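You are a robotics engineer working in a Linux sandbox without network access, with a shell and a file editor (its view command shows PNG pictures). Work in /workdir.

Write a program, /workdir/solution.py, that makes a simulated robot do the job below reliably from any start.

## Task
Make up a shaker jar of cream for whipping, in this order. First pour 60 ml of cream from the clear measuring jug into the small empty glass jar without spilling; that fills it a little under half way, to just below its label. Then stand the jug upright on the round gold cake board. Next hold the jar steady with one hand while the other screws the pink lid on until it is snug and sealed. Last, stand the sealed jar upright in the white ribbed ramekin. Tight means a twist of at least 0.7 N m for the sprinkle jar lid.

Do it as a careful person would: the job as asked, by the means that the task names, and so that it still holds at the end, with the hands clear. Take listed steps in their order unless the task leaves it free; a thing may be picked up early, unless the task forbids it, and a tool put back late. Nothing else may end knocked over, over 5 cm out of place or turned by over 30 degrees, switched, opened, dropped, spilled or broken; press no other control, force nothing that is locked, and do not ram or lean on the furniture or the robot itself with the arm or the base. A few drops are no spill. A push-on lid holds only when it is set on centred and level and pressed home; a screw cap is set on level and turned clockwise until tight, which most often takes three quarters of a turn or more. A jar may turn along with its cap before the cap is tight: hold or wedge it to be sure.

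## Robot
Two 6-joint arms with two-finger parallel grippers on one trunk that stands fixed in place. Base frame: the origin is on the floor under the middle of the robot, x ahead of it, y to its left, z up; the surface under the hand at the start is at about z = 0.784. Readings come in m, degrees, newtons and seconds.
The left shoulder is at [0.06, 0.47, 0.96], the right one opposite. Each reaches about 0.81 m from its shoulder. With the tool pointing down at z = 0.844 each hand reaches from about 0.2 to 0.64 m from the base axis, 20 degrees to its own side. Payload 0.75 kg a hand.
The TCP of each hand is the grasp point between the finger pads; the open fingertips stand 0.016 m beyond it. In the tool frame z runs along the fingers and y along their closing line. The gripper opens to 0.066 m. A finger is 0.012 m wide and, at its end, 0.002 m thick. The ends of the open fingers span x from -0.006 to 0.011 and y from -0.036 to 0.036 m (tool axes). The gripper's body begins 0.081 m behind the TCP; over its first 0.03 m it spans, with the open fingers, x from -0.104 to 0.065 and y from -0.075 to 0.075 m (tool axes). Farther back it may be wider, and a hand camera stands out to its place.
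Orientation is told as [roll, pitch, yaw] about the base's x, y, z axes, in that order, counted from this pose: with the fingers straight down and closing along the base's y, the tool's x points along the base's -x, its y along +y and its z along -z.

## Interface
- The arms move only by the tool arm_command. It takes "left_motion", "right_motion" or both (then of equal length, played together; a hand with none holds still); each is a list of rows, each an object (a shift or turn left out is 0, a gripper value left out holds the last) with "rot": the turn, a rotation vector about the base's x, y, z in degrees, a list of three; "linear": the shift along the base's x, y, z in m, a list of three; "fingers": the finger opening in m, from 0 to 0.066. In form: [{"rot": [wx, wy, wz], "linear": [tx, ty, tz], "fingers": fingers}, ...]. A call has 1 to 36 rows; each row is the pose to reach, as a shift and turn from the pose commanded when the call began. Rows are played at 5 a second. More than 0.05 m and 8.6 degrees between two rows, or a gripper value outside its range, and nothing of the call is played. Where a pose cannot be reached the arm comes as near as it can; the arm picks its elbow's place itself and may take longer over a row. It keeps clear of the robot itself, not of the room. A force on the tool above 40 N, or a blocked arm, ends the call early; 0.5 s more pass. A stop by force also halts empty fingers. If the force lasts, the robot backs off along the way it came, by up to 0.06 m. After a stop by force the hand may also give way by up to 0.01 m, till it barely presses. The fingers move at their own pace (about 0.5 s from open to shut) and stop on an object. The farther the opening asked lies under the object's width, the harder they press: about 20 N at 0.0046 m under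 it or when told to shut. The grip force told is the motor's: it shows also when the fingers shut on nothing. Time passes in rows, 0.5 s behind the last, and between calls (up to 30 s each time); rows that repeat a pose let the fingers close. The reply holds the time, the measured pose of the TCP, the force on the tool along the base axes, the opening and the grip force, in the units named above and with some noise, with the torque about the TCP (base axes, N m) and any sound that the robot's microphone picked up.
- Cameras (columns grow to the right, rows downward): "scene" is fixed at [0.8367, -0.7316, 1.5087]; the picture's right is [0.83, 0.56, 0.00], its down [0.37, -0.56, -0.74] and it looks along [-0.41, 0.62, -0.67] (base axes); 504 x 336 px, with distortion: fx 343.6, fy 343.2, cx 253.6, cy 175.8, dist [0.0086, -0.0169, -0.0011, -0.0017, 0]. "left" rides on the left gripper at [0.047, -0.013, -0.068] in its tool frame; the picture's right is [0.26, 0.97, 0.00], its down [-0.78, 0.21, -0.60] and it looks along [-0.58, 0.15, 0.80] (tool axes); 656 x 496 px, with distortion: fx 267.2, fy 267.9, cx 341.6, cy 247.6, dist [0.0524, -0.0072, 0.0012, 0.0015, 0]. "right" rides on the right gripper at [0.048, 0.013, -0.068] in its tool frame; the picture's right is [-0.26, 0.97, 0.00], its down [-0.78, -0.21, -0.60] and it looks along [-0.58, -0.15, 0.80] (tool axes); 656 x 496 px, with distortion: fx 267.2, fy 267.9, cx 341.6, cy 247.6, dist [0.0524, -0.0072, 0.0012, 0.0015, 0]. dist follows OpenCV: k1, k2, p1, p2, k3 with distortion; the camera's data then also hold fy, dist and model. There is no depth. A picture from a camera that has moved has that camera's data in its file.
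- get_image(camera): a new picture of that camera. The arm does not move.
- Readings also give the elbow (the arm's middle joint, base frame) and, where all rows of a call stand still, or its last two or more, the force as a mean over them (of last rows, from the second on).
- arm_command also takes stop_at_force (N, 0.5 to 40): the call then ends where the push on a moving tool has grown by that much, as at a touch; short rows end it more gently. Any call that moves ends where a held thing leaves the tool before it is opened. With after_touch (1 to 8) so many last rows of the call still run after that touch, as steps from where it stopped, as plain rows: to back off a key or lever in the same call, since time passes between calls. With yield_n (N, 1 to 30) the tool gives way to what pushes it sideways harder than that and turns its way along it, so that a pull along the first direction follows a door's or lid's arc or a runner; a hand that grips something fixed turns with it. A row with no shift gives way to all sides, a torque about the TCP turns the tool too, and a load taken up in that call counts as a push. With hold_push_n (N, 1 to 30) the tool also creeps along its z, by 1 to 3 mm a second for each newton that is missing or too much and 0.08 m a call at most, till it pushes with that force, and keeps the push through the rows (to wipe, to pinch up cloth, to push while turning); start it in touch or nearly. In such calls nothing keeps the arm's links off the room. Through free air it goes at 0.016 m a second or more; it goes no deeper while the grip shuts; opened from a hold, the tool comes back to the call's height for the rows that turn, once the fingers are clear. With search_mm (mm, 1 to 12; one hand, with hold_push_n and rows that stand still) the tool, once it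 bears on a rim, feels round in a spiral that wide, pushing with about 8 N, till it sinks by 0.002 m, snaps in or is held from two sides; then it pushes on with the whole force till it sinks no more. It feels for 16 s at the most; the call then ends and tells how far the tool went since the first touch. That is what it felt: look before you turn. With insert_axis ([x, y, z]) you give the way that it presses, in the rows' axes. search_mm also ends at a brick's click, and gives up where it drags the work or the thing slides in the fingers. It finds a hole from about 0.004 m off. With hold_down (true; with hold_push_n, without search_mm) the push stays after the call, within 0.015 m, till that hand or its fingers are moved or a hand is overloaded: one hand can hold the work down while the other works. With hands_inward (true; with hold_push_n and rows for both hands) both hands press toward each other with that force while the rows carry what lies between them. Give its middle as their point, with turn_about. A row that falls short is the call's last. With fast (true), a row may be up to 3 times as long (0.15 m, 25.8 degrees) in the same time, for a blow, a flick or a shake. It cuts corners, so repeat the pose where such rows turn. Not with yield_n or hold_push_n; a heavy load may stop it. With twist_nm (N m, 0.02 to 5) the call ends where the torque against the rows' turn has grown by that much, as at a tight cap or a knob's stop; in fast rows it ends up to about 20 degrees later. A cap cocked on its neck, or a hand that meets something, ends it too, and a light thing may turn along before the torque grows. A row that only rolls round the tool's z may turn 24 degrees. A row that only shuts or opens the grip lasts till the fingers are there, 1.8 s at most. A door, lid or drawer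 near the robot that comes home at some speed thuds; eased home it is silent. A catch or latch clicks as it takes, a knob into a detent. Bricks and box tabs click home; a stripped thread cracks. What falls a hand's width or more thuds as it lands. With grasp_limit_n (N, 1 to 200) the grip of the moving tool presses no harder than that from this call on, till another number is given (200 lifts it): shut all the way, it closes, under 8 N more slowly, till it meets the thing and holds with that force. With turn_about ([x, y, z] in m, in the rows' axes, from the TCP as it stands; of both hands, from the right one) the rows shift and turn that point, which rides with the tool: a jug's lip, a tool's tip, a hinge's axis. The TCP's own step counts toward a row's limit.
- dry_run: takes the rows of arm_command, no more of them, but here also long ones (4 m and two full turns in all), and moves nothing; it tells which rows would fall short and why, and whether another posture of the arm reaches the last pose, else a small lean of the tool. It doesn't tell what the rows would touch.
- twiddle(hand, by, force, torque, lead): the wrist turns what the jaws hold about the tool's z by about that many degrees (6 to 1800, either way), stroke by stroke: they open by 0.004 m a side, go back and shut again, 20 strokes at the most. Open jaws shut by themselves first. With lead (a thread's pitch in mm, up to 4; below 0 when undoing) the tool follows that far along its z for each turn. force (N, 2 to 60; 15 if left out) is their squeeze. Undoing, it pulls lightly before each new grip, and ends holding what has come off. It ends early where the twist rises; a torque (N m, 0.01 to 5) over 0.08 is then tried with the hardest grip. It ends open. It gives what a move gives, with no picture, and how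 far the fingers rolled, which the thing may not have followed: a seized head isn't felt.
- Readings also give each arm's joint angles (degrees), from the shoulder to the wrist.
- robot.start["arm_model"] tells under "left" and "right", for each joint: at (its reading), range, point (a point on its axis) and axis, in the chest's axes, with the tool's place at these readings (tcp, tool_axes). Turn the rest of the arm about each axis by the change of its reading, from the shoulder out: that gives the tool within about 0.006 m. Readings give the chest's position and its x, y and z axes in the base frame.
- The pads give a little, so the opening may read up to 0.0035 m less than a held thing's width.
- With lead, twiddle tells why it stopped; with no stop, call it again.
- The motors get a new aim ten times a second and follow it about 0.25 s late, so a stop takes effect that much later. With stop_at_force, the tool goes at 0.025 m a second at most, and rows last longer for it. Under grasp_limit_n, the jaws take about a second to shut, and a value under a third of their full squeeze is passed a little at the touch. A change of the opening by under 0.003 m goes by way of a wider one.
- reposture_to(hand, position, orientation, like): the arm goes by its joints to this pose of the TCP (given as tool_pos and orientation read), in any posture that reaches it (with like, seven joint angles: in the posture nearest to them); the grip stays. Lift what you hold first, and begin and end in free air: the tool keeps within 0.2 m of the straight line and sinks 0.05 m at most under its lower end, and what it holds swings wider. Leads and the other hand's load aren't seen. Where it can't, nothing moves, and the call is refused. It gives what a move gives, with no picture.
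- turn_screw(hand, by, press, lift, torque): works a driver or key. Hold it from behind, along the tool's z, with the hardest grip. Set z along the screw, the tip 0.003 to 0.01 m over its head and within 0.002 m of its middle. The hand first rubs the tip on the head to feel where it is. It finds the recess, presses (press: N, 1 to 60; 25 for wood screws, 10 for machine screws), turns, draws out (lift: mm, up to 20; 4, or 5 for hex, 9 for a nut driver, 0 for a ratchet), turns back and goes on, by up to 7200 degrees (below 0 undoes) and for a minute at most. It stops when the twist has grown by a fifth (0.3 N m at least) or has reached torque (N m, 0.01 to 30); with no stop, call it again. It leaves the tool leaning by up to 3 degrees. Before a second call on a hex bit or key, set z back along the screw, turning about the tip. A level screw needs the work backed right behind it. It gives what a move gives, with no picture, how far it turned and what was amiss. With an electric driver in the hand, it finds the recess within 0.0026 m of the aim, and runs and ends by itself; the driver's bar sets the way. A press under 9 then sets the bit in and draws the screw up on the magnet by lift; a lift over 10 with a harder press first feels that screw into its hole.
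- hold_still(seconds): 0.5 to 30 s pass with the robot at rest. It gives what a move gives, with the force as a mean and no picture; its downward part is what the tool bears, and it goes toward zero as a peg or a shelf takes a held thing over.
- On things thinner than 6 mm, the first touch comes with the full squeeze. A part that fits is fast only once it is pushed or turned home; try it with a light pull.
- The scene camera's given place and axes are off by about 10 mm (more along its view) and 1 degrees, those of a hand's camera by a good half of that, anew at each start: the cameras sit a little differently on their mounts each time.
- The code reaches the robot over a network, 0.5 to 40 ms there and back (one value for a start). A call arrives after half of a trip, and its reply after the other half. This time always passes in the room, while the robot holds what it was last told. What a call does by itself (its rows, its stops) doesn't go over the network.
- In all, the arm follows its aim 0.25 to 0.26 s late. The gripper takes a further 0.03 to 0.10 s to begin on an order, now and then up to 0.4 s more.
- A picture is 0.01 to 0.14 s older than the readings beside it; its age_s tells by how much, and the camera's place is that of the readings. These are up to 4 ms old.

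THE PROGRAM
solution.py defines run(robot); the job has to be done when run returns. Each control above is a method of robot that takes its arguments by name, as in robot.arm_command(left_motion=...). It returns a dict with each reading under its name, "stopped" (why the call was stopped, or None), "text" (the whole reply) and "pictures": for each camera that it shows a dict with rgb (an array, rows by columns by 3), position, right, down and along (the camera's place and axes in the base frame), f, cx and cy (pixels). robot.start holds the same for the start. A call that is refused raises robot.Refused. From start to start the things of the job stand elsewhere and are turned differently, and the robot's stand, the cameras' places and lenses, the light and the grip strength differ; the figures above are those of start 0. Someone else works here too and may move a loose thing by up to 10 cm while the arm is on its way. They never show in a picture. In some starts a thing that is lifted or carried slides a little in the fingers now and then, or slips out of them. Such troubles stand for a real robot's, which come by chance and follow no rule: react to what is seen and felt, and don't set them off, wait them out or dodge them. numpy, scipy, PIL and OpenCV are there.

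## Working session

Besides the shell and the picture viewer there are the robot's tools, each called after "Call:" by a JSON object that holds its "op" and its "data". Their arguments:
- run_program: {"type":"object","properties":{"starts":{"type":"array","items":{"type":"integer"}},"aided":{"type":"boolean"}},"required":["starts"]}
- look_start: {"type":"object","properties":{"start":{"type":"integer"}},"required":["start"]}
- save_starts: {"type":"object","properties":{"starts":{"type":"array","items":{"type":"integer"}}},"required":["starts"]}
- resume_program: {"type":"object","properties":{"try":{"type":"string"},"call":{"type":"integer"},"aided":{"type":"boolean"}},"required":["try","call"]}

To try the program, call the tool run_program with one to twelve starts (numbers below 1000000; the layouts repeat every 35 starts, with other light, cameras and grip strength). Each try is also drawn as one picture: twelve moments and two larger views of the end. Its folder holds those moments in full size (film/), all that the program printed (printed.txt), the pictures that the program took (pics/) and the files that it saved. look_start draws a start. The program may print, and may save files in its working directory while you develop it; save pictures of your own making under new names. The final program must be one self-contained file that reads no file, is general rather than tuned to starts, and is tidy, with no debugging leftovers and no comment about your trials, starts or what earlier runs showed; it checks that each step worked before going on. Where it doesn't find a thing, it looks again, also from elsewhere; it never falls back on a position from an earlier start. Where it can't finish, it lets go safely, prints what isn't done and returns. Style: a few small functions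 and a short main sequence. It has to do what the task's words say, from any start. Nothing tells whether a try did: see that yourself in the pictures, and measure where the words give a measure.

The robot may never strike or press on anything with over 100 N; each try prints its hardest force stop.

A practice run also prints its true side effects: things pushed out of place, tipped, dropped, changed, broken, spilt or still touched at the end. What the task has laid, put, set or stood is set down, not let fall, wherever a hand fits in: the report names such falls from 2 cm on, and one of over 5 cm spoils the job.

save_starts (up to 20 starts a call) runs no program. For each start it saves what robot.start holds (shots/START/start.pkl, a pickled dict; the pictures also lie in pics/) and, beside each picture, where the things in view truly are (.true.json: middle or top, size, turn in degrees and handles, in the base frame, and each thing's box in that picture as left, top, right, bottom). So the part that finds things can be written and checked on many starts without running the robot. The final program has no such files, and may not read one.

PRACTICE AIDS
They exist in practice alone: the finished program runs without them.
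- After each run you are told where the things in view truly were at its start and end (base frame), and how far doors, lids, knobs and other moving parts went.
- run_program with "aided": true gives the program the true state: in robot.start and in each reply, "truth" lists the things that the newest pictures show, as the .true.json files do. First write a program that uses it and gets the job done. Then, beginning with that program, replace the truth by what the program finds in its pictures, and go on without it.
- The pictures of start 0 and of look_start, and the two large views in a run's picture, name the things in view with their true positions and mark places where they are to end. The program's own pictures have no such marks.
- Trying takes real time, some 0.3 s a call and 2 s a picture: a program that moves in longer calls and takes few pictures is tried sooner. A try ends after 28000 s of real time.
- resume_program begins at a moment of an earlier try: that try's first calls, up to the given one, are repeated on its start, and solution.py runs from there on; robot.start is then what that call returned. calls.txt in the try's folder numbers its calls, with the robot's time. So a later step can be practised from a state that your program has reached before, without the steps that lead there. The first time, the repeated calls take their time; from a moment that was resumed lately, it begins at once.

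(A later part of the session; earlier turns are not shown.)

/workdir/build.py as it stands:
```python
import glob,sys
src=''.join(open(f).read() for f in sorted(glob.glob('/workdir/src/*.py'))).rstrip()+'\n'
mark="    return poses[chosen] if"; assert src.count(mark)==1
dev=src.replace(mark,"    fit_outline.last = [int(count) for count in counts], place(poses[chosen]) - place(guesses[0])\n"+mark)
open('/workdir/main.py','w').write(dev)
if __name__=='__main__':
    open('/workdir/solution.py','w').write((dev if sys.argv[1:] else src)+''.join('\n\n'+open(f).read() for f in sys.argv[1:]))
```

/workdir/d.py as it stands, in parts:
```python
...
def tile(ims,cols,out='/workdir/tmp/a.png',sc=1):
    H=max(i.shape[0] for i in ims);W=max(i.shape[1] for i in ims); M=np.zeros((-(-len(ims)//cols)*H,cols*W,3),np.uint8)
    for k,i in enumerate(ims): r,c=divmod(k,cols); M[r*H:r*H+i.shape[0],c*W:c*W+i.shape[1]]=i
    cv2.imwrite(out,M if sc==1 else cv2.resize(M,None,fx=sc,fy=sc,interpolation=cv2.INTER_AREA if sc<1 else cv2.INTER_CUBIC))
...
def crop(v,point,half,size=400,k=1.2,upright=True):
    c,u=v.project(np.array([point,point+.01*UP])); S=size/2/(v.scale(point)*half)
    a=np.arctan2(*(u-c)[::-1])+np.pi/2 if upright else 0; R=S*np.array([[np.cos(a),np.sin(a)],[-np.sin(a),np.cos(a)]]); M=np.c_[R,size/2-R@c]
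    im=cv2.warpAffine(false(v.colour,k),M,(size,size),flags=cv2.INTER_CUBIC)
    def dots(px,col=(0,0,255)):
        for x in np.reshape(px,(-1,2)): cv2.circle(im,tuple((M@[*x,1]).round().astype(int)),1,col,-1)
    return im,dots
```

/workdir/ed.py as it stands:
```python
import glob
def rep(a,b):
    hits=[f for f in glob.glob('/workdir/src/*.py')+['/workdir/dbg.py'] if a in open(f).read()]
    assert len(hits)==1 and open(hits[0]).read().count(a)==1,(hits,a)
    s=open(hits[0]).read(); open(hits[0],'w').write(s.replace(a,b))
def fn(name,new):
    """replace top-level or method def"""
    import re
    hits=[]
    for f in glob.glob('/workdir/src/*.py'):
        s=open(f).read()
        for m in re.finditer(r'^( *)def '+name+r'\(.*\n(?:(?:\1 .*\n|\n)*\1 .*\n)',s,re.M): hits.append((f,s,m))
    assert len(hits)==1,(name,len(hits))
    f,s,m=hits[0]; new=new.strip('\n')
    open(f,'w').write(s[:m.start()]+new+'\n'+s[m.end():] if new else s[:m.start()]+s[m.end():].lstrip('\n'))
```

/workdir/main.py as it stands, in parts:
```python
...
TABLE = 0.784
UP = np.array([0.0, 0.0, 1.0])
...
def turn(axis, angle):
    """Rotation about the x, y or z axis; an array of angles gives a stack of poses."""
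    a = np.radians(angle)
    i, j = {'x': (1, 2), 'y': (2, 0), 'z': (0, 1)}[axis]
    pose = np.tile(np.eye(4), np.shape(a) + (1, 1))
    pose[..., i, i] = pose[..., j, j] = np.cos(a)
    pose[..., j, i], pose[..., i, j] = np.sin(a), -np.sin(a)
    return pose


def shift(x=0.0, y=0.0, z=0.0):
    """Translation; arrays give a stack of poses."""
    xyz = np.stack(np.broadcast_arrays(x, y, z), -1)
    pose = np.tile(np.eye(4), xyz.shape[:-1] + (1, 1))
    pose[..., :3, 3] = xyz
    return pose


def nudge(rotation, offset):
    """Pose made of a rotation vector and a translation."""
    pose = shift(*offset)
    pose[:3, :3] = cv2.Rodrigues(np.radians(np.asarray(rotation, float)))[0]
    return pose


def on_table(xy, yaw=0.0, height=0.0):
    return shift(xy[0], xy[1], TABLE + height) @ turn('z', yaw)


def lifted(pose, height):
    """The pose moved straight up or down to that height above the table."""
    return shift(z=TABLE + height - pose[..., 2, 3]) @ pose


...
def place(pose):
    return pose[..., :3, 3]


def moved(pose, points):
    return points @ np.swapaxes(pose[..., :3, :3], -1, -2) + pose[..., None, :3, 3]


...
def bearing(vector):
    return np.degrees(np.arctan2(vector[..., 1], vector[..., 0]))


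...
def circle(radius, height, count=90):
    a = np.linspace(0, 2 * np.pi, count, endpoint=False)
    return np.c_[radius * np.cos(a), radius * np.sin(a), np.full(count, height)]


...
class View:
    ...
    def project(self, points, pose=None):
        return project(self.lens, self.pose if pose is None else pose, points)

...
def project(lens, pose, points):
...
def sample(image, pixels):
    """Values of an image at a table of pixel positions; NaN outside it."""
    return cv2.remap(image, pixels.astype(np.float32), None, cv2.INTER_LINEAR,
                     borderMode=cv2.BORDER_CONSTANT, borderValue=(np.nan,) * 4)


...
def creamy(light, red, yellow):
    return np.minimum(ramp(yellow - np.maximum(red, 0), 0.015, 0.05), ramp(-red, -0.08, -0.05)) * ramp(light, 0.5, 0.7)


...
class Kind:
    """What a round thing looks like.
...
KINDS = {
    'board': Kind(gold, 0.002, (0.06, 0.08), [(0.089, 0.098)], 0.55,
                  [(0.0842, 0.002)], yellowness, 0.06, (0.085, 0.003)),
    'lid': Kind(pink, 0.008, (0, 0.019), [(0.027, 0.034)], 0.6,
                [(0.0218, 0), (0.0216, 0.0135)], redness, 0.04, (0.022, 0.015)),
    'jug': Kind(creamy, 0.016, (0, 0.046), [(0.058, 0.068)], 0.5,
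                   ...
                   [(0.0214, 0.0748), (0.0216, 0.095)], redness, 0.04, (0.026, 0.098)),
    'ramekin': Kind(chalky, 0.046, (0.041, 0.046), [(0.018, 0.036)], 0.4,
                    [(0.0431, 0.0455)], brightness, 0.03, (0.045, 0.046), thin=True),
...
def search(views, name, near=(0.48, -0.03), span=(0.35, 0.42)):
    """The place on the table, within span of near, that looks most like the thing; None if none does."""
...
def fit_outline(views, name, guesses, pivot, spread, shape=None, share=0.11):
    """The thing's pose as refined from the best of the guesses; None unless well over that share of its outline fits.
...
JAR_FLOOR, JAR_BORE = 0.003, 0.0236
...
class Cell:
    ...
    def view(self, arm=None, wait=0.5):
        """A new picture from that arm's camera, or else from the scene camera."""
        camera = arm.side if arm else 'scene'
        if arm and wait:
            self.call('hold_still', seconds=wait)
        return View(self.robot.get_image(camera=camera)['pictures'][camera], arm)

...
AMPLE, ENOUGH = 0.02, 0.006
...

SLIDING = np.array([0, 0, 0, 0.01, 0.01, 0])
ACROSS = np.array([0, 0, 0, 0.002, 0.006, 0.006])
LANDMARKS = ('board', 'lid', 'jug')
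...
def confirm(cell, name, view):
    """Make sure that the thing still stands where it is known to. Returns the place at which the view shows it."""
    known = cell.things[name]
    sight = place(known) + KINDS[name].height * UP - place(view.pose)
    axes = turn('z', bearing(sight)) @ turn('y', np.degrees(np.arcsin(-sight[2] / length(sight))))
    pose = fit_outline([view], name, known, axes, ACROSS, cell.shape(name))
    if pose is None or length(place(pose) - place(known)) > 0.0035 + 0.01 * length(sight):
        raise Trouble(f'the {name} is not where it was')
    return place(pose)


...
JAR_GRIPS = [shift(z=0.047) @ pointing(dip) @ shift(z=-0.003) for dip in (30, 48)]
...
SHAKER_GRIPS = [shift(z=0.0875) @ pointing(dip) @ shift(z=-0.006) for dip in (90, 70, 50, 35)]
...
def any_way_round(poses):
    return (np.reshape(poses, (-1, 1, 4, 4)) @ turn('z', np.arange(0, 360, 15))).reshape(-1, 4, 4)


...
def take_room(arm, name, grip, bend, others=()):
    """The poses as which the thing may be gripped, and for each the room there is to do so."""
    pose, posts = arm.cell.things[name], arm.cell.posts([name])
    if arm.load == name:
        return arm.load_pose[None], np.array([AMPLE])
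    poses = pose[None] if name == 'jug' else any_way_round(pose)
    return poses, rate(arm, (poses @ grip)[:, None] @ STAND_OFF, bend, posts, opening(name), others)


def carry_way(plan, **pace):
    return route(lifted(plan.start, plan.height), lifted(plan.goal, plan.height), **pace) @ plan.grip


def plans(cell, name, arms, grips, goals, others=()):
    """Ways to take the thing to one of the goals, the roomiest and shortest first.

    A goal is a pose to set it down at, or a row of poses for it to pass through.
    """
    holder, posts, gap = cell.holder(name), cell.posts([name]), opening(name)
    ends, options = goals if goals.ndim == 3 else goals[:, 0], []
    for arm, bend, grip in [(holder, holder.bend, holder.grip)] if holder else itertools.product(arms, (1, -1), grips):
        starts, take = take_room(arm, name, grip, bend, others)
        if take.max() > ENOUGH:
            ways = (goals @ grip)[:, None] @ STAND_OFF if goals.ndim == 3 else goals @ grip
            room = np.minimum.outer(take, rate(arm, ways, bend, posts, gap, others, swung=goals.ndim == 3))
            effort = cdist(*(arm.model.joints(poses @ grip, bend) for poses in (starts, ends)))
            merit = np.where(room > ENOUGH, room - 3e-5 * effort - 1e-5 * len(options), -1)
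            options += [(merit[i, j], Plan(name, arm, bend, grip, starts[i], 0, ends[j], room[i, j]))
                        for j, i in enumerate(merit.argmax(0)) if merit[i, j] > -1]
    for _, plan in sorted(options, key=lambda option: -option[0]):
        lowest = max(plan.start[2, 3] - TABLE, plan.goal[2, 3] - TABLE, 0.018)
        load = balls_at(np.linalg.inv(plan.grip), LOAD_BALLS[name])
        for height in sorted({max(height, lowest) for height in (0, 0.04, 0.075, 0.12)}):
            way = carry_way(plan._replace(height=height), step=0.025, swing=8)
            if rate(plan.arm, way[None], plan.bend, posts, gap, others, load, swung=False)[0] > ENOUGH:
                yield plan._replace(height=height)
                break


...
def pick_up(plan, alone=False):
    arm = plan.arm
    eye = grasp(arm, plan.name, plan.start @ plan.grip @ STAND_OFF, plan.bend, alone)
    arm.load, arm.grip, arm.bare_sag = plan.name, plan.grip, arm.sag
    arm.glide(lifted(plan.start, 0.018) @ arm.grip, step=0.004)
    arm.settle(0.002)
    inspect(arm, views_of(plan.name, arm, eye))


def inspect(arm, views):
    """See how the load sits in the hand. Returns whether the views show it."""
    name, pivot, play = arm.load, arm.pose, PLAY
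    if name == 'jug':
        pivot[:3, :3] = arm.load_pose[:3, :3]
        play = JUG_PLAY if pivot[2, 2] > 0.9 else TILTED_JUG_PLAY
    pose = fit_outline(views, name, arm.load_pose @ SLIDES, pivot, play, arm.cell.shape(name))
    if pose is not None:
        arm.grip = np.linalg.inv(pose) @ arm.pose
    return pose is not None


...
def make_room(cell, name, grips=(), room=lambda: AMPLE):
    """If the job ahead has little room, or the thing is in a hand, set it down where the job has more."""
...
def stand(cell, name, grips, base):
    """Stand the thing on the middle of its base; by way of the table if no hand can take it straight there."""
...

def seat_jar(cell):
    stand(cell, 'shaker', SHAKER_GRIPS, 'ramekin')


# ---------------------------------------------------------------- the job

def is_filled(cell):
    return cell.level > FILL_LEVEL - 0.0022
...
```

View /workdir/tmp/a.png

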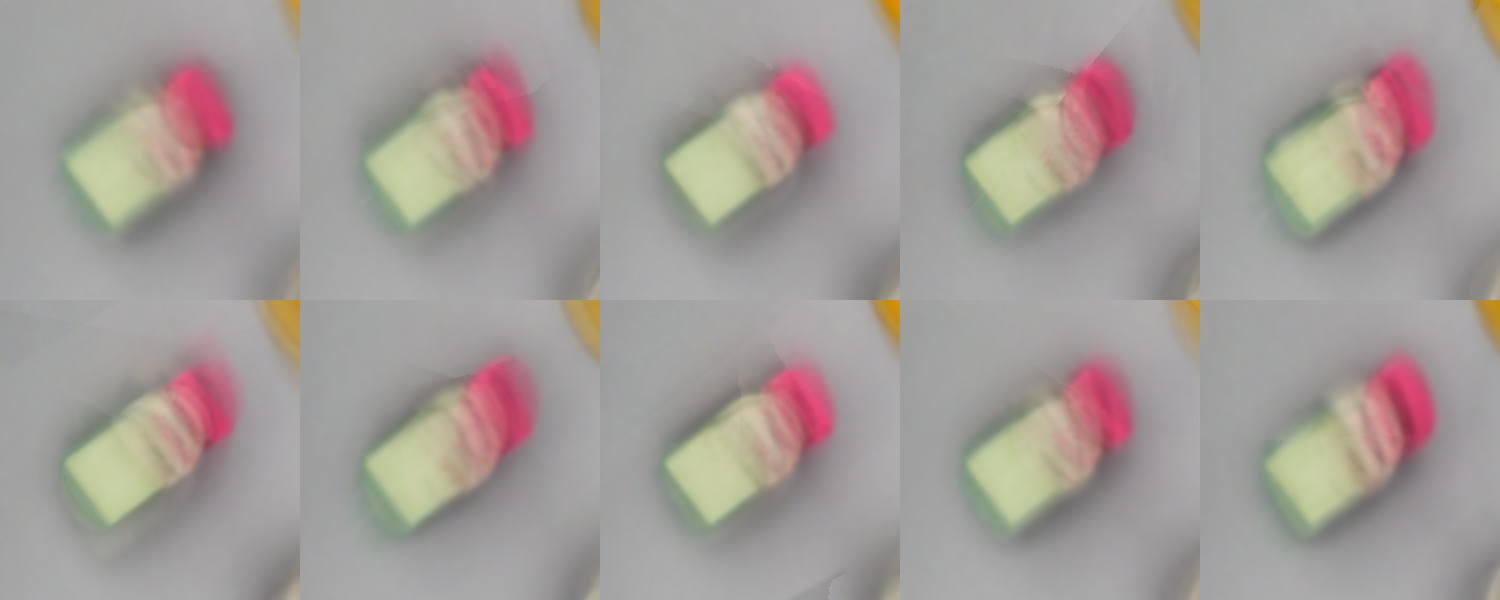

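```bash
cd /workdir && cp -r src tmp/src_042 && cat > e1.py <<'E'
from ed import *
rep('''def moved(pose, points):''','''def is_upright(pose):
    return pose[2, 2] > 0.9


def moved(pose, points):''')
rep("JUG_PLAY if pivot[2, 2] > 0.9 else","JUG_PLAY if is_upright(pivot) else")
rep('''    'ramekin': Kind(''','''    'fallen lid': Kind(pink, 0.026, (0, 0.012), [(0.034, 0.04)], 0.55,
                       [(0.0216, 0)], redness, 0.04, (0.026, 0.052)),
    'ramekin': Kind(''')
rep('''SLIDING = np.array([0, 0, 0, 0.01, 0.01, 0])
''','''SLIDING, SWIVELLING = np.array([0, 0, 0, 0.01, 0.01, 0]), np.array([0, 0, 0.5, 0.01, 0.01, 0])
''')
rep('''                return pose
    return None


def turned_jug(''','''                return pose
    return fallen_shaker(views) if name == 'shaker' else None


def fallen_shaker(views):
    """The pose of the lidded jar if it lies on its side, else None. The cream shows which way its foot points."""
    spot = search(views, 'fallen lid')
    if spot is None:
        return None
    poses = on_table(spot, np.arange(0, 360, 1.5), KINDS['shaker'].radius) @ turn('y', 90) @ shift(z=-0.086)
    foot = np.array([*itertools.product([0], np.arange(-0.038, 0.04, 0.004), (0.01, 0.02, 0.03))])
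    cream = np.nansum([creamy(*cv2.split(sample(view.colour, view.project(moved(poses, foot))))) for view in views], 0)
    pose = poses[np.argmax(cream @ (JAR_BORE - np.abs(foot[:, 1])))]
    return fit_outline(views, 'shaker', pose, on_table(spot), SWIVELLING, share=0.22)


def turned_jug(''')
rep("sight = place(known) + KINDS[name].height * UP - place(view.pose)","sight = place(known @ shift(z=KINDS[name].height)) - place(view.pose)")
rep('''    poses = pose[None] if name == 'jug' else any_way_round(pose)
''','''    poses = pose[None] if name == 'jug' else any_way_round(pose) if is_upright(pose) else pose @ turn('z', (0, -12, 12))
''')
rep('''def carry_way(plan, **pace):''','''def lift_of(pose):
    """The height to which a standing or lying thing is lifted to be clear of the table."""
    return 0.018 if is_upright(pose) else 0.045


def carry_way(plan, **pace):''')
rep("plan.goal[2, 3] - TABLE, 0.018)","plan.goal[2, 3] - TABLE, lift_of(plan.start))")
rep("lifted(plan.start, 0.018)","lifted(plan.start, lift_of(plan.start))")
fn('seat_jar','''
def seat_jar(cell):
    """Stand the sealed jar in the ramekin. If it has fallen over, stand it up on the table first."""
    if not is_upright(cell.things['shaker']):
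        make_room(cell, 'shaker', JAR_GRIPS, lambda: AMPLE * is_upright(cell.things['shaker']))
    stand(cell, 'shaker', SHAKER_GRIPS, 'ramekin')
''')
E
python e1.py; cat > t65.py <<'E'
from d import *
import __main__
sets,up=pickle.load(open('tmp/fallen.pkl','rb')); ims=[]
for vs in sets+[up]:
    t=time.time(); p=fallen_shaker(vs)
    print(None if p is None else (place(p@shift(z=.0465))*1000, round(bearing(p[:2,2]),1)), fit_outline.last, search(vs,'shaker'), round(time.time()-t,1))
p=fallen_shaker(sets[0])
for v in sets[0]+sets[1][:4]:
    im,dots=crop(v,place(p@shift(z=.05)),.08,300,upright=False); dots(v.project(moved(p,np.r_[circle(.026,0,30),circle(.026,.06,30),circle(.0216,.095,30)]))); ims.append(im)
tile(ims,5)
E
python t65.py
```

```text
(array([357.124, -88.001, 810.   ]), np.float64(-36.1)) ([452, 448], array([-0.003,  0.002,  0.   ])) None 0.3
(array([356.355, -89.287, 810.   ]), np.float64(-33.0)) ([322, 335], array([-0.003, -0.004,  0.   ])) None 0.3
(array([355.688, -89.556, 810.   ]), np.float64(-31.6)) ([363, 362], array([-0.006, -0.   ,  0.   ])) None 0.3
(array([356.093, -88.808, 810.   ]), np.float64(-33.4)) ([332, 328], array([-0.006, -0.   ,  0.   ])) None 0.3
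(array([356.413, -88.198, 810.   ]), np.float64(-33.6)) ([434, 434], array([-0.002,  0.001,  0.   ])) None 0.3
(array([355.41 , -89.333, 810.   ]), np.float64(-31.9)) ([361, 334], array([-0.006, -0.003,  0.   ])) None 0.2
(array([355.827, -89.722, 810.   ]), np.float64(-31.8)) ([396, 381], array([-0.005, -0.   ,  0.   ])) None 0.2
(array([356.251, -88.166, 810.   ]), np.float64(-34.8)) ([350, 357], array([-0.006, -0.   ,  0.   ])) [0.804 0.32 ] 0.3
(array([356.786, -88.207, 810.   ]), np.float64(-34.7)) ([362, 368], array([-0.003, -0.   ,  0.   ])) None 0.2
(array([358.091, -86.608, 810.   ]), np.float64(-37.4)) ([324, 335], array([-0.006,  0.005,  0.   ])) None 0.3
None ([324, 335], array([-0.006,  0.005,  0.   ])) [ 0.303 -0.046] 0.1
```

View /workdir/tmp/a.png

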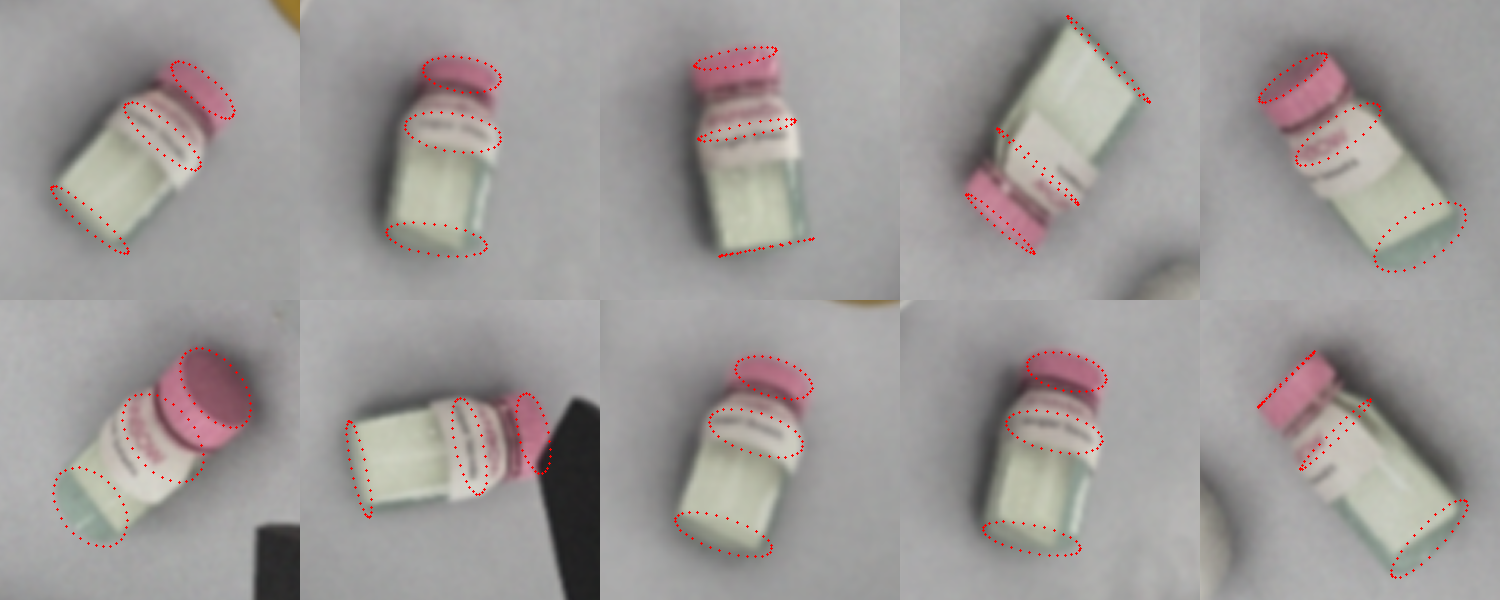

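```bash
cd /workdir; ls; ls src; wc -l src/*; diff -r src tmp/src_042
```

```text
__pycache__
ba.py
build.py
d.py
dbg.py
dev.py
dg.sh
e1.py
ed.py
exp.py
exp2.py
fake.py
kfit.py
kfit2.py
kin.py
lay.py
main.py
mont.py
pics
pnp.py
rect.py
runs
sc.sh
sh.py
shots
sim.py
sims.sh
slide.py
solution.py
src
start0
t1.py
t10.py
t11.py
t12.py
t13.py
t14.py
t15.py
t15b.py
t16.py
t17.py
t18.py
t19.py
t2.py
t20.py
t21.py
t22.py
t3.py
t4.py
t40.py
t41.py
t42.py
t43.py
t44.py
t45.py
t46.py
t47.py
t48.py
t49.py
t5.py
t50.py
t51.py
t52.py
t53.py
t54.py
t55.py
t56.py
t57.py
t6.py
t60.py
t61.py
t62.py
t63.py
t64.py
t65.py
t7.py
t8.py
t9.py
tg.sh
tmp
a_geometry.py
b_view.py
c_find.py
d_calib.py
e_arm.py
f_plan.py
g_look.py
h_move.py
i_pour.py
j_screw.py
k_main.py
  150 src/a_geometry.py
   58 src/b_view.py
  238 src/c_find.py
   80 src/d_calib.py
  206 src/e_arm.py
  134 src/f_plan.py
  181 src/g_look.py
  229 src/h_move.py
  148 src/i_pour.py
  200 src/j_screw.py
   61 src/k_main.py
 1685 total
diff -r src/a_geometry.py tmp/src_042/a_geometry.py
69,72d68
< def is_upright(pose):
<     return pose[2, 2] > 0.9
< 
< 
diff -r src/c_find.py tmp/src_042/c_find.py
66,67d65
<     'fallen lid': Kind(pink, 0.026, (0, 0.012), [(0.034, 0.04)], 0.55,
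<                        [(0.0216, 0)], redness, 0.04, (0.026, 0.052)),
diff -r src/g_look.py tmp/src_042/g_look.py
3c3
< SLIDING, SWIVELLING = np.array([0, 0, 0, 0.01, 0.01, 0]), np.array([0, 0, 0.5, 0.01, 0.01, 0])
---
> SLIDING = np.array([0, 0, 0, 0.01, 0.01, 0])
38,50c38
<     return fallen_shaker(views) if name == 'shaker' else None
< 
< 
< def fallen_shaker(views):
<     """The pose of the lidded jar if it lies on its side, else None. The cream shows which way its foot points."""
<     spot = search(views, 'fallen lid')
<     if spot is None:
<         return None
<     poses = on_table(spot, np.arange(0, 360, 1.5), KINDS['shaker'].radius) @ turn('y', 90) @ shift(z=-0.086)
<     foot = np.array([*itertools.product([0], np.arange(-0.038, 0.04, 0.004), (0.01, 0.02, 0.03))])
<     cream = np.nansum([creamy(*cv2.split(sample(view.colour, view.project(moved(poses, foot))))) for view in views], 0)
<     pose = poses[np.argmax(cream @ (JAR_BORE - np.abs(foot[:, 1])))]
<     return fit_outline(views, 'shaker', pose, on_table(spot), SWIVELLING, share=0.22)
---
>     return None
158c146
<     sight = place(known @ shift(z=KINDS[name].height)) - place(view.pose)
---
>     sight = place(known) + KINDS[name].height * UP - place(view.pose)
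diff -r src/h_move.py tmp/src_042/h_move.py
33c33
<     poses = pose[None] if name == 'jug' else any_way_round(pose) if is_upright(pose) else pose @ turn('z', (0, -12, 12))
---
>     poses = pose[None] if name == 'jug' else any_way_round(pose)
37,41d36
< def lift_of(pose):
<     """The height to which a standing or lying thing is lifted to be clear of the table."""
<     return 0.018 if is_upright(pose) else 0.045
< 
< 
63c58
<         lowest = max(plan.start[2, 3] - TABLE, plan.goal[2, 3] - TABLE, lift_of(plan.start))
---
>         lowest = max(plan.start[2, 3] - TABLE, plan.goal[2, 3] - TABLE, 0.018)
113c108
<     arm.glide(lifted(plan.start, lift_of(plan.start)) @ arm.grip, step=0.004)
---
>     arm.glide(lifted(plan.start, 0.018) @ arm.grip, step=0.004)
123c118
<         play = JUG_PLAY if is_upright(pivot) else TILTED_JUG_PLAY
---
>         play = JUG_PLAY if pivot[2, 2] > 0.9 else TILTED_JUG_PLAY
diff -r src/j_screw.py tmp/src_042/j_screw.py
195,197d194
<     """Stand the sealed jar in the ramekin. If it has fallen over, stand it up on the table first."""
<     if not is_upright(cell.things['shaker']):
<         make_room(cell, 'shaker', JAR_GRIPS, lambda: AMPLE * is_upright(cell.things['shaker']))
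```

```bash
cd /workdir; cat build.py; cat dbg.py; cat t64.py; cat t65.py; cat sims.sh; ls runs | tail -30
```

```text
import glob,sys
src=''.join(open(f).read() for f in sorted(glob.glob('/workdir/src/*.py'))).rstrip()+'\n'
mark="    return poses[chosen] if"; assert src.count(mark)==1
dev=src.replace(mark,"    fit_outline.last = [int(count) for count in counts], place(poses[chosen]) - place(guesses[0])\n"+mark)
open('/workdir/main.py','w').write(dev)
if __name__=='__main__':
    open('/workdir/solution.py','w').write((dev if sys.argv[1:] else src)+''.join('\n\n'+open(f).read() for f in sys.argv[1:]))
import sys, pickle, time, traceback, os
np.set_printoptions(suppress=True, linewidth=250, precision=1)
_N = {'measuring jug': 'jug', 'sprinkle jar': 'jar', 'sprinkle jar lid': 'lid', 'cake board': 'board', 'ramekin': 'ramekin', 'candle cup': 'cup'}
_S = dict(n=0, truth={}, views=[], cell=None, t0=time.time())
_O = open('o.txt', 'w', buffering=1)
def _p(*a): print(*a, file=_O)
def _stack():
    return '>'.join( f.name for f in traceback.extract_stack() if f.filename == _stack.__code__.co_filename and not f.name.startswith(('_', '<')) and f.name not in ('run', 'call', 'play', 'follow', 'trace', 'attempt'))
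def _truth(r):
    out = []
    for t in r.get('truth') or []:
        n = _N.get(t['name'])
        if n:
            v = (*t['centre'], t['yaw'], t['tilt'])
            if _S['truth'].get(n) != v: out.append(f"{n}({v[0]*1000:.0f},{v[1]*1000:.0f},{v[2]*1000-784:.0f} y{v[3]:.0f} t{v[4]})")
            _S['truth'][n] = v
    return ' '.join(out)
_C = {'jug': (0.0147, 0, 0.0725), 'jar': (0, 0, .0465), 'shaker': (0, 0, .0465), 'lid': (0, 0, .0075), 'board': (0, 0, 0), 'ramekin': (0, 0, .023)}
def _bel(n, pose):
    c = place(pose @ shift(*_C[n])) * 1000
    return f"~{n}({c[0]:.1f},{c[1]:.1f},{c[2]-784:.1f} y{bearing(pose[:2,0]):.1f} t{np.degrees(np.arccos(min(1,pose[2,2]))):.1f})"
class _R:
    def __init__(s, r): s.r = r; s.start = r.start; s.Refused = r.Refused
    def __getattr__(s, name):
        def _f(**k):
            _S['n'] += 1
            r = getattr(s.r, name)(**k)
            h = k.get('hand') or k.get('camera') or ('left' if 'left_motion' in k else 'right' if 'right_motion' in k else '')
            extra = [x for x in r['text'].split('\n') if x and not x.startswith(('left_', 'right_', 'chest', 'clock', 'stops so')) and 'joints allow' not in x and name != 'get_image']
            m = ''; c = _S['cell']
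            if h in ('left', 'right') and name != 'get_image':
                c.reply = r; a = getattr(c, h)
                m = f"rows {len(k.get(h+'_motion',[]))} p {place(a.pose)*1000-[0,0,784]} q6 {a.q[5]:.0f} gap {a.gap*1000:.1f} {r[h+'_grip_force']:.0f}N tz {r[h+'_wrist_torque'][2]:.2f} " + (_bel(a.load, a.load_pose) if a.load else '')
            tr = _truth(r)
            if name != 'hold_still' or tr or r.get('stopped'): _p(_S['n'], r.get('clock'), h[:1], _stack(), m, tr, r.get('stopped') or '', ' | '.join(extra)[:200])
            return r
        return _f
_ci = Cell.__init__
def _init(s, robot):
    _S['cell'] = s; _ci(s, robot)
    if os.path.exists('/workdir/tmp/resume.txt') and robot.start['clock'] > 0:
        f = open('/workdir/tmp/resume.txt').read().strip(); d, arms, n = pickle.load(open(f, 'rb')); vars(s).update(d); _S['n'] = n
        for a, (v, e) in zip(s.arms, arms): vars(a).update(v); a.model.errors = e
Cell.__init__ = _init
def _save(tag):
    c = _S['cell']
    pickle.dump(({k: v for k, v in vars(c).items() if k not in ('robot', 'reply', 'arms', 'left', 'right')}, [({k: v for k, v in vars(a).items() if k not in ('cell', 'model')}, a.model.errors) for a in c.arms], _S['n']), open(f"state_{_S['n']}_{tag}.pkl", 'wb'))
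_cv = Cell.view
def _view(s, arm=None, *a, **k):
    v = _cv(s, arm, *a, **k)
    _S['views'].append(dict(n=_S['n'], cam=arm.side if arm else 'scene', tag=_stack(), pose=v.pose, q=v.q, things=dict(s.things), truth=dict(_S['truth']), clock=s.reply['clock'], cream=CREAM - JAR_AREA * (s.level - JAR_FLOOR),
                            arms={a.side: dict(pose=a.pose, load=a.load, grip=a.grip, errors=a.model.errors, gap=a.gap) for a in s.arms}))
    return v
Cell.view = _view
def _wrap(name, before=None, after=None):
    f = globals().get(name)
    if f is None: return
    def _g(*a, **k):
        if before and before(*a, **k) == 'skip': return
        r = f(*a, **k)
        if after: after(r, *a, **k)
        return r
    _g.__doc__ = f.__doc__; globals()[name] = _g
def _desc(p):
    g = [f'{k[:-6]}{i}' for k, v in list(globals().items()) if k.endswith('_GRIPS') for i, x in enumerate(v) if x is p.grip]
    return f"   PLAN {p.name} {p.arm.side} {p.bend:+.0f} {g} {place(p.start)[:2]*1000}->{place(p.goal)[:2]*1000} turn {wrap(bearing(p.goal[:2,0])-bearing(p.start[:2,0])):.0f} h{p.height*1000:.0f} r{p.room*1000:.0f}"
_wrap('calibrate', after=lambda r, *a: _p('   CALIB', {k: round(float(v), 2) for k, v in r.items()}, *[(x.model.errors / Model.SPREAD) for x in _S['cell'].arms]))
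_wrap('take_stock', after=lambda r, c, *a: _p('   STOCK', *[_bel(n, p) for n, p in c.things.items()], '\n   TRUE', *[f"{n}({v[0]*1000:.0f},{v[1]*1000:.0f},{v[2]*1000-784:.0f} y{v[3]:.0f} t{v[4]})" for n, v in _S['truth'].items()]))
_wrap('fit_outline', after=lambda r, v, n, pose, *a, **k: _p('   FIT', n, fit_outline.last[0], fit_outline.last[1] * 1e3, _bel(n, r) if r is not None else 'NONE'))
_wrap('pick_up', before=lambda p, *a, **k: _p(_desc(p)))
_wrap('watch', after=lambda r, a, *b: r is a and _p('   OWN EYE'))
_wrap('carry', before=lambda p, *a: _p(_desc(p)))
_wrap('cream_level', after=lambda r, *a, **k: _p(f'   LEVEL {r*1000:.1f}'))
_fo = Arm.follow; _S['follow'] = []
def _follow(s, path, *a, **k):
    d = dict(side=s.side, q0=s.q, path=np.array(path), sag=s.sag.copy(), fr=s.friction.copy(), load=s.load, tag=_stack()); r = _fo(s, path, *a, **k); d.update(q=s.q, n=_S['n']); _S['follow'].append(d); return r
Arm.follow = _follow
_STEPS = ['look_around', 'pour_cream', 'park_jug', 'screw_lid', 'seat_jar']
def _step(name):
    def _b(*a):
        if _S.get('skip') and _S['skip'] != name: return 'skip'
        _S['skip'] = None; _p('STEP', name, f"real {time.time()-_S['t0']:.0f}s"); _save(name)
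    _wrap(name, before=_b)
for _x in _STEPS: _step(_x)
STEPS = tuple(s._replace(do=globals()[s.do.__name__]) for s in STEPS)
_ti = Trouble.__init__
Trouble.__init__ = lambda s, *a: (_ti(s, *a), _p('TROUBLE', *a, '@', _stack()))[0]
_run = run
def run(robot):
    if robot.start['clock'] > 0: _S['skip'] = open('/workdir/tmp/resume.txt').read().strip()[:-4].split('state_')[1].split('_', 1)[1]
    _p(_truth(robot.start))
    try: _run(_R(robot))
    except Exception: _p(traceback.format_exc()[-900:]); print(traceback.format_exc()[-200:])
    _p('END', _S['n'], f"real {time.time()-_S['t0']:.0f}s", _S['truth'])
    pickle.dump(_S['follow'], open('follow.pkl', 'wb'))
    pickle.dump(_S['views'], open('views.pkl', 'wb'))
def _rg(r, arm, side):
    t = _S['truth']; _S['rg'] = _S.get('rg', 0) + 1
    if 'lid' in t:
        rel = t['jar'][3] - t['lid'][3]; _S.setdefault('rel0', rel); _p(f"   X regrip rel {(rel - _S['rel0'] + 20) % 360 - 20:.0f}", (np.subtract(t['lid'][:3], t['jar'][:3]) * 1000).round(), t['lid'][4], t['jar'][4])
_wrap('regrip', after=_rg)
_wrap('tighten', after=lambda r, *a: (_p('   X tight', r), _rg(0, 0, 0)))
if 0: _wrap('in_sight', after=lambda r, *a: len(r) == 1 and r[0] < .7 and _p('   BLIND', _stack(), *[f'low {((b := all_balls(x))[:, 2] - b[:, 3]).min() * 1e3 - 784:.0f} tcp {place(x.pose)[2] * 1e3 - 784:.0f} dip {np.degrees(np.arcsin(-x.pose[2, 2])):.0f}' for x in _S['cell'].arms[:1]], r, [int(sees(a[1], p)[0]) for p in a[2]], (place(np.linalg.inv(a[1][0]) @ shift(*a[2].mean(0))) - LENS_AT) * 1e3))
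def _ll(r, arm, side):
    t = _S['truth']
    if 'lid' in t: _p(f'   LOWER gap {lid_gap(arm, side) * 1000:.1f} true', (np.subtract(t['lid'][:3], t['jar'][:3]) * 1000).round() - (0, 0, 54), t['lid'][4], t['jar'][4])
_wrap('lower_lid', after=_ll)
from d import *
k='runs/044_start241'; st=start(241)
F=sorted(glob.glob(k+'/pics/*.png'),key=lambda f:int(f.split('/')[-1].split('_')[0]))
G=[int(l.split()[0]) for l in open(k+'/calls.txt') if 'get_image' in l]
M=dict(zip(G,F[-len(G):])); A={h:FA(h) for h in('left','right')}; mount={}
for h in A:
    A[h].q=readq(h,st); mount[h]=np.linalg.inv(forward(h,A[h].q))@View(st['pictures'][h],A[h]).told
def mk(n):
    h=M[n][:-4].split('_')[-1]; p=pic(dict(file=M[n][:-4])); A[h].q=inverse(h,View(p).told@np.linalg.inv(mount[h]),1); return View(p,A[h])
V=[mk(n) for n in G[1:23]]; t=truth(241); spots={n:t[n] for n in('board','lid','jug')}
print(calibrate(V,spots),spots,t)
S=[n for n in G if n>=537]; sets=[[mk(n) for n in S[i:i+6]] for i in range(0,len(S),6)]
up=[mk(n) for n in G if 470<n<495]
for v in sum(sets,up): v.arm=None
pickle.dump((sets,up),open('tmp/fallen.pkl','wb'))
ims=[]
for vs in sets:
    g,L=from_above(vs,.026,(.36,-.086),.09,.0006); ims.append(false(np.nanmean(L,0)))
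tile(ims,5)
from d import *
import __main__
sets,up=pickle.load(open('tmp/fallen.pkl','rb')); ims=[]
for vs in sets+[up]:
    t=time.time(); p=fallen_shaker(vs)
    print(None if p is None else (place(p@shift(z=.0465))*1000, round(bearing(p[:2,2]),1)), fit_outline.last, search(vs,'shaker'), round(time.time()-t,1))
p=fallen_shaker(sets[0])
for v in sets[0]+sets[1][:4]:
    im,dots=crop(v,place(p@shift(z=.05)),.08,300,upright=False); dots(v.project(moved(p,np.r_[circle(.026,0,30),circle(.026,.06,30),circle(.0216,.095,30)]))); ims.append(im)
tile(ims,5)
# usage: sims.sh seeds...
for s in "$@"; do SLIP=$((s%4==3)) python sim.py $s "range(35)" v > tmp/s$s.txt; grep "^BAD" tmp/s$s.txt | head -3 | sed -E 's/^(.{150}).*\{/\1 {/' | cut -c1-290; echo "seed $s: $(tail -1 tmp/s$s.txt)"; done
039_start115
040_start0
040_start115
040_start13
041_start0
042_start210
042_start212
042_start213
042_start215
042_start216
042_start218
042_start219
042_start221
042_start222
042_start224
042_start225
042_start227
043_start0
044_start228
044_start230
044_start231
044_start233
044_start234
044_start236
044_start237
044_start239
044_start241
044_start242
044_start244
044_start245
```

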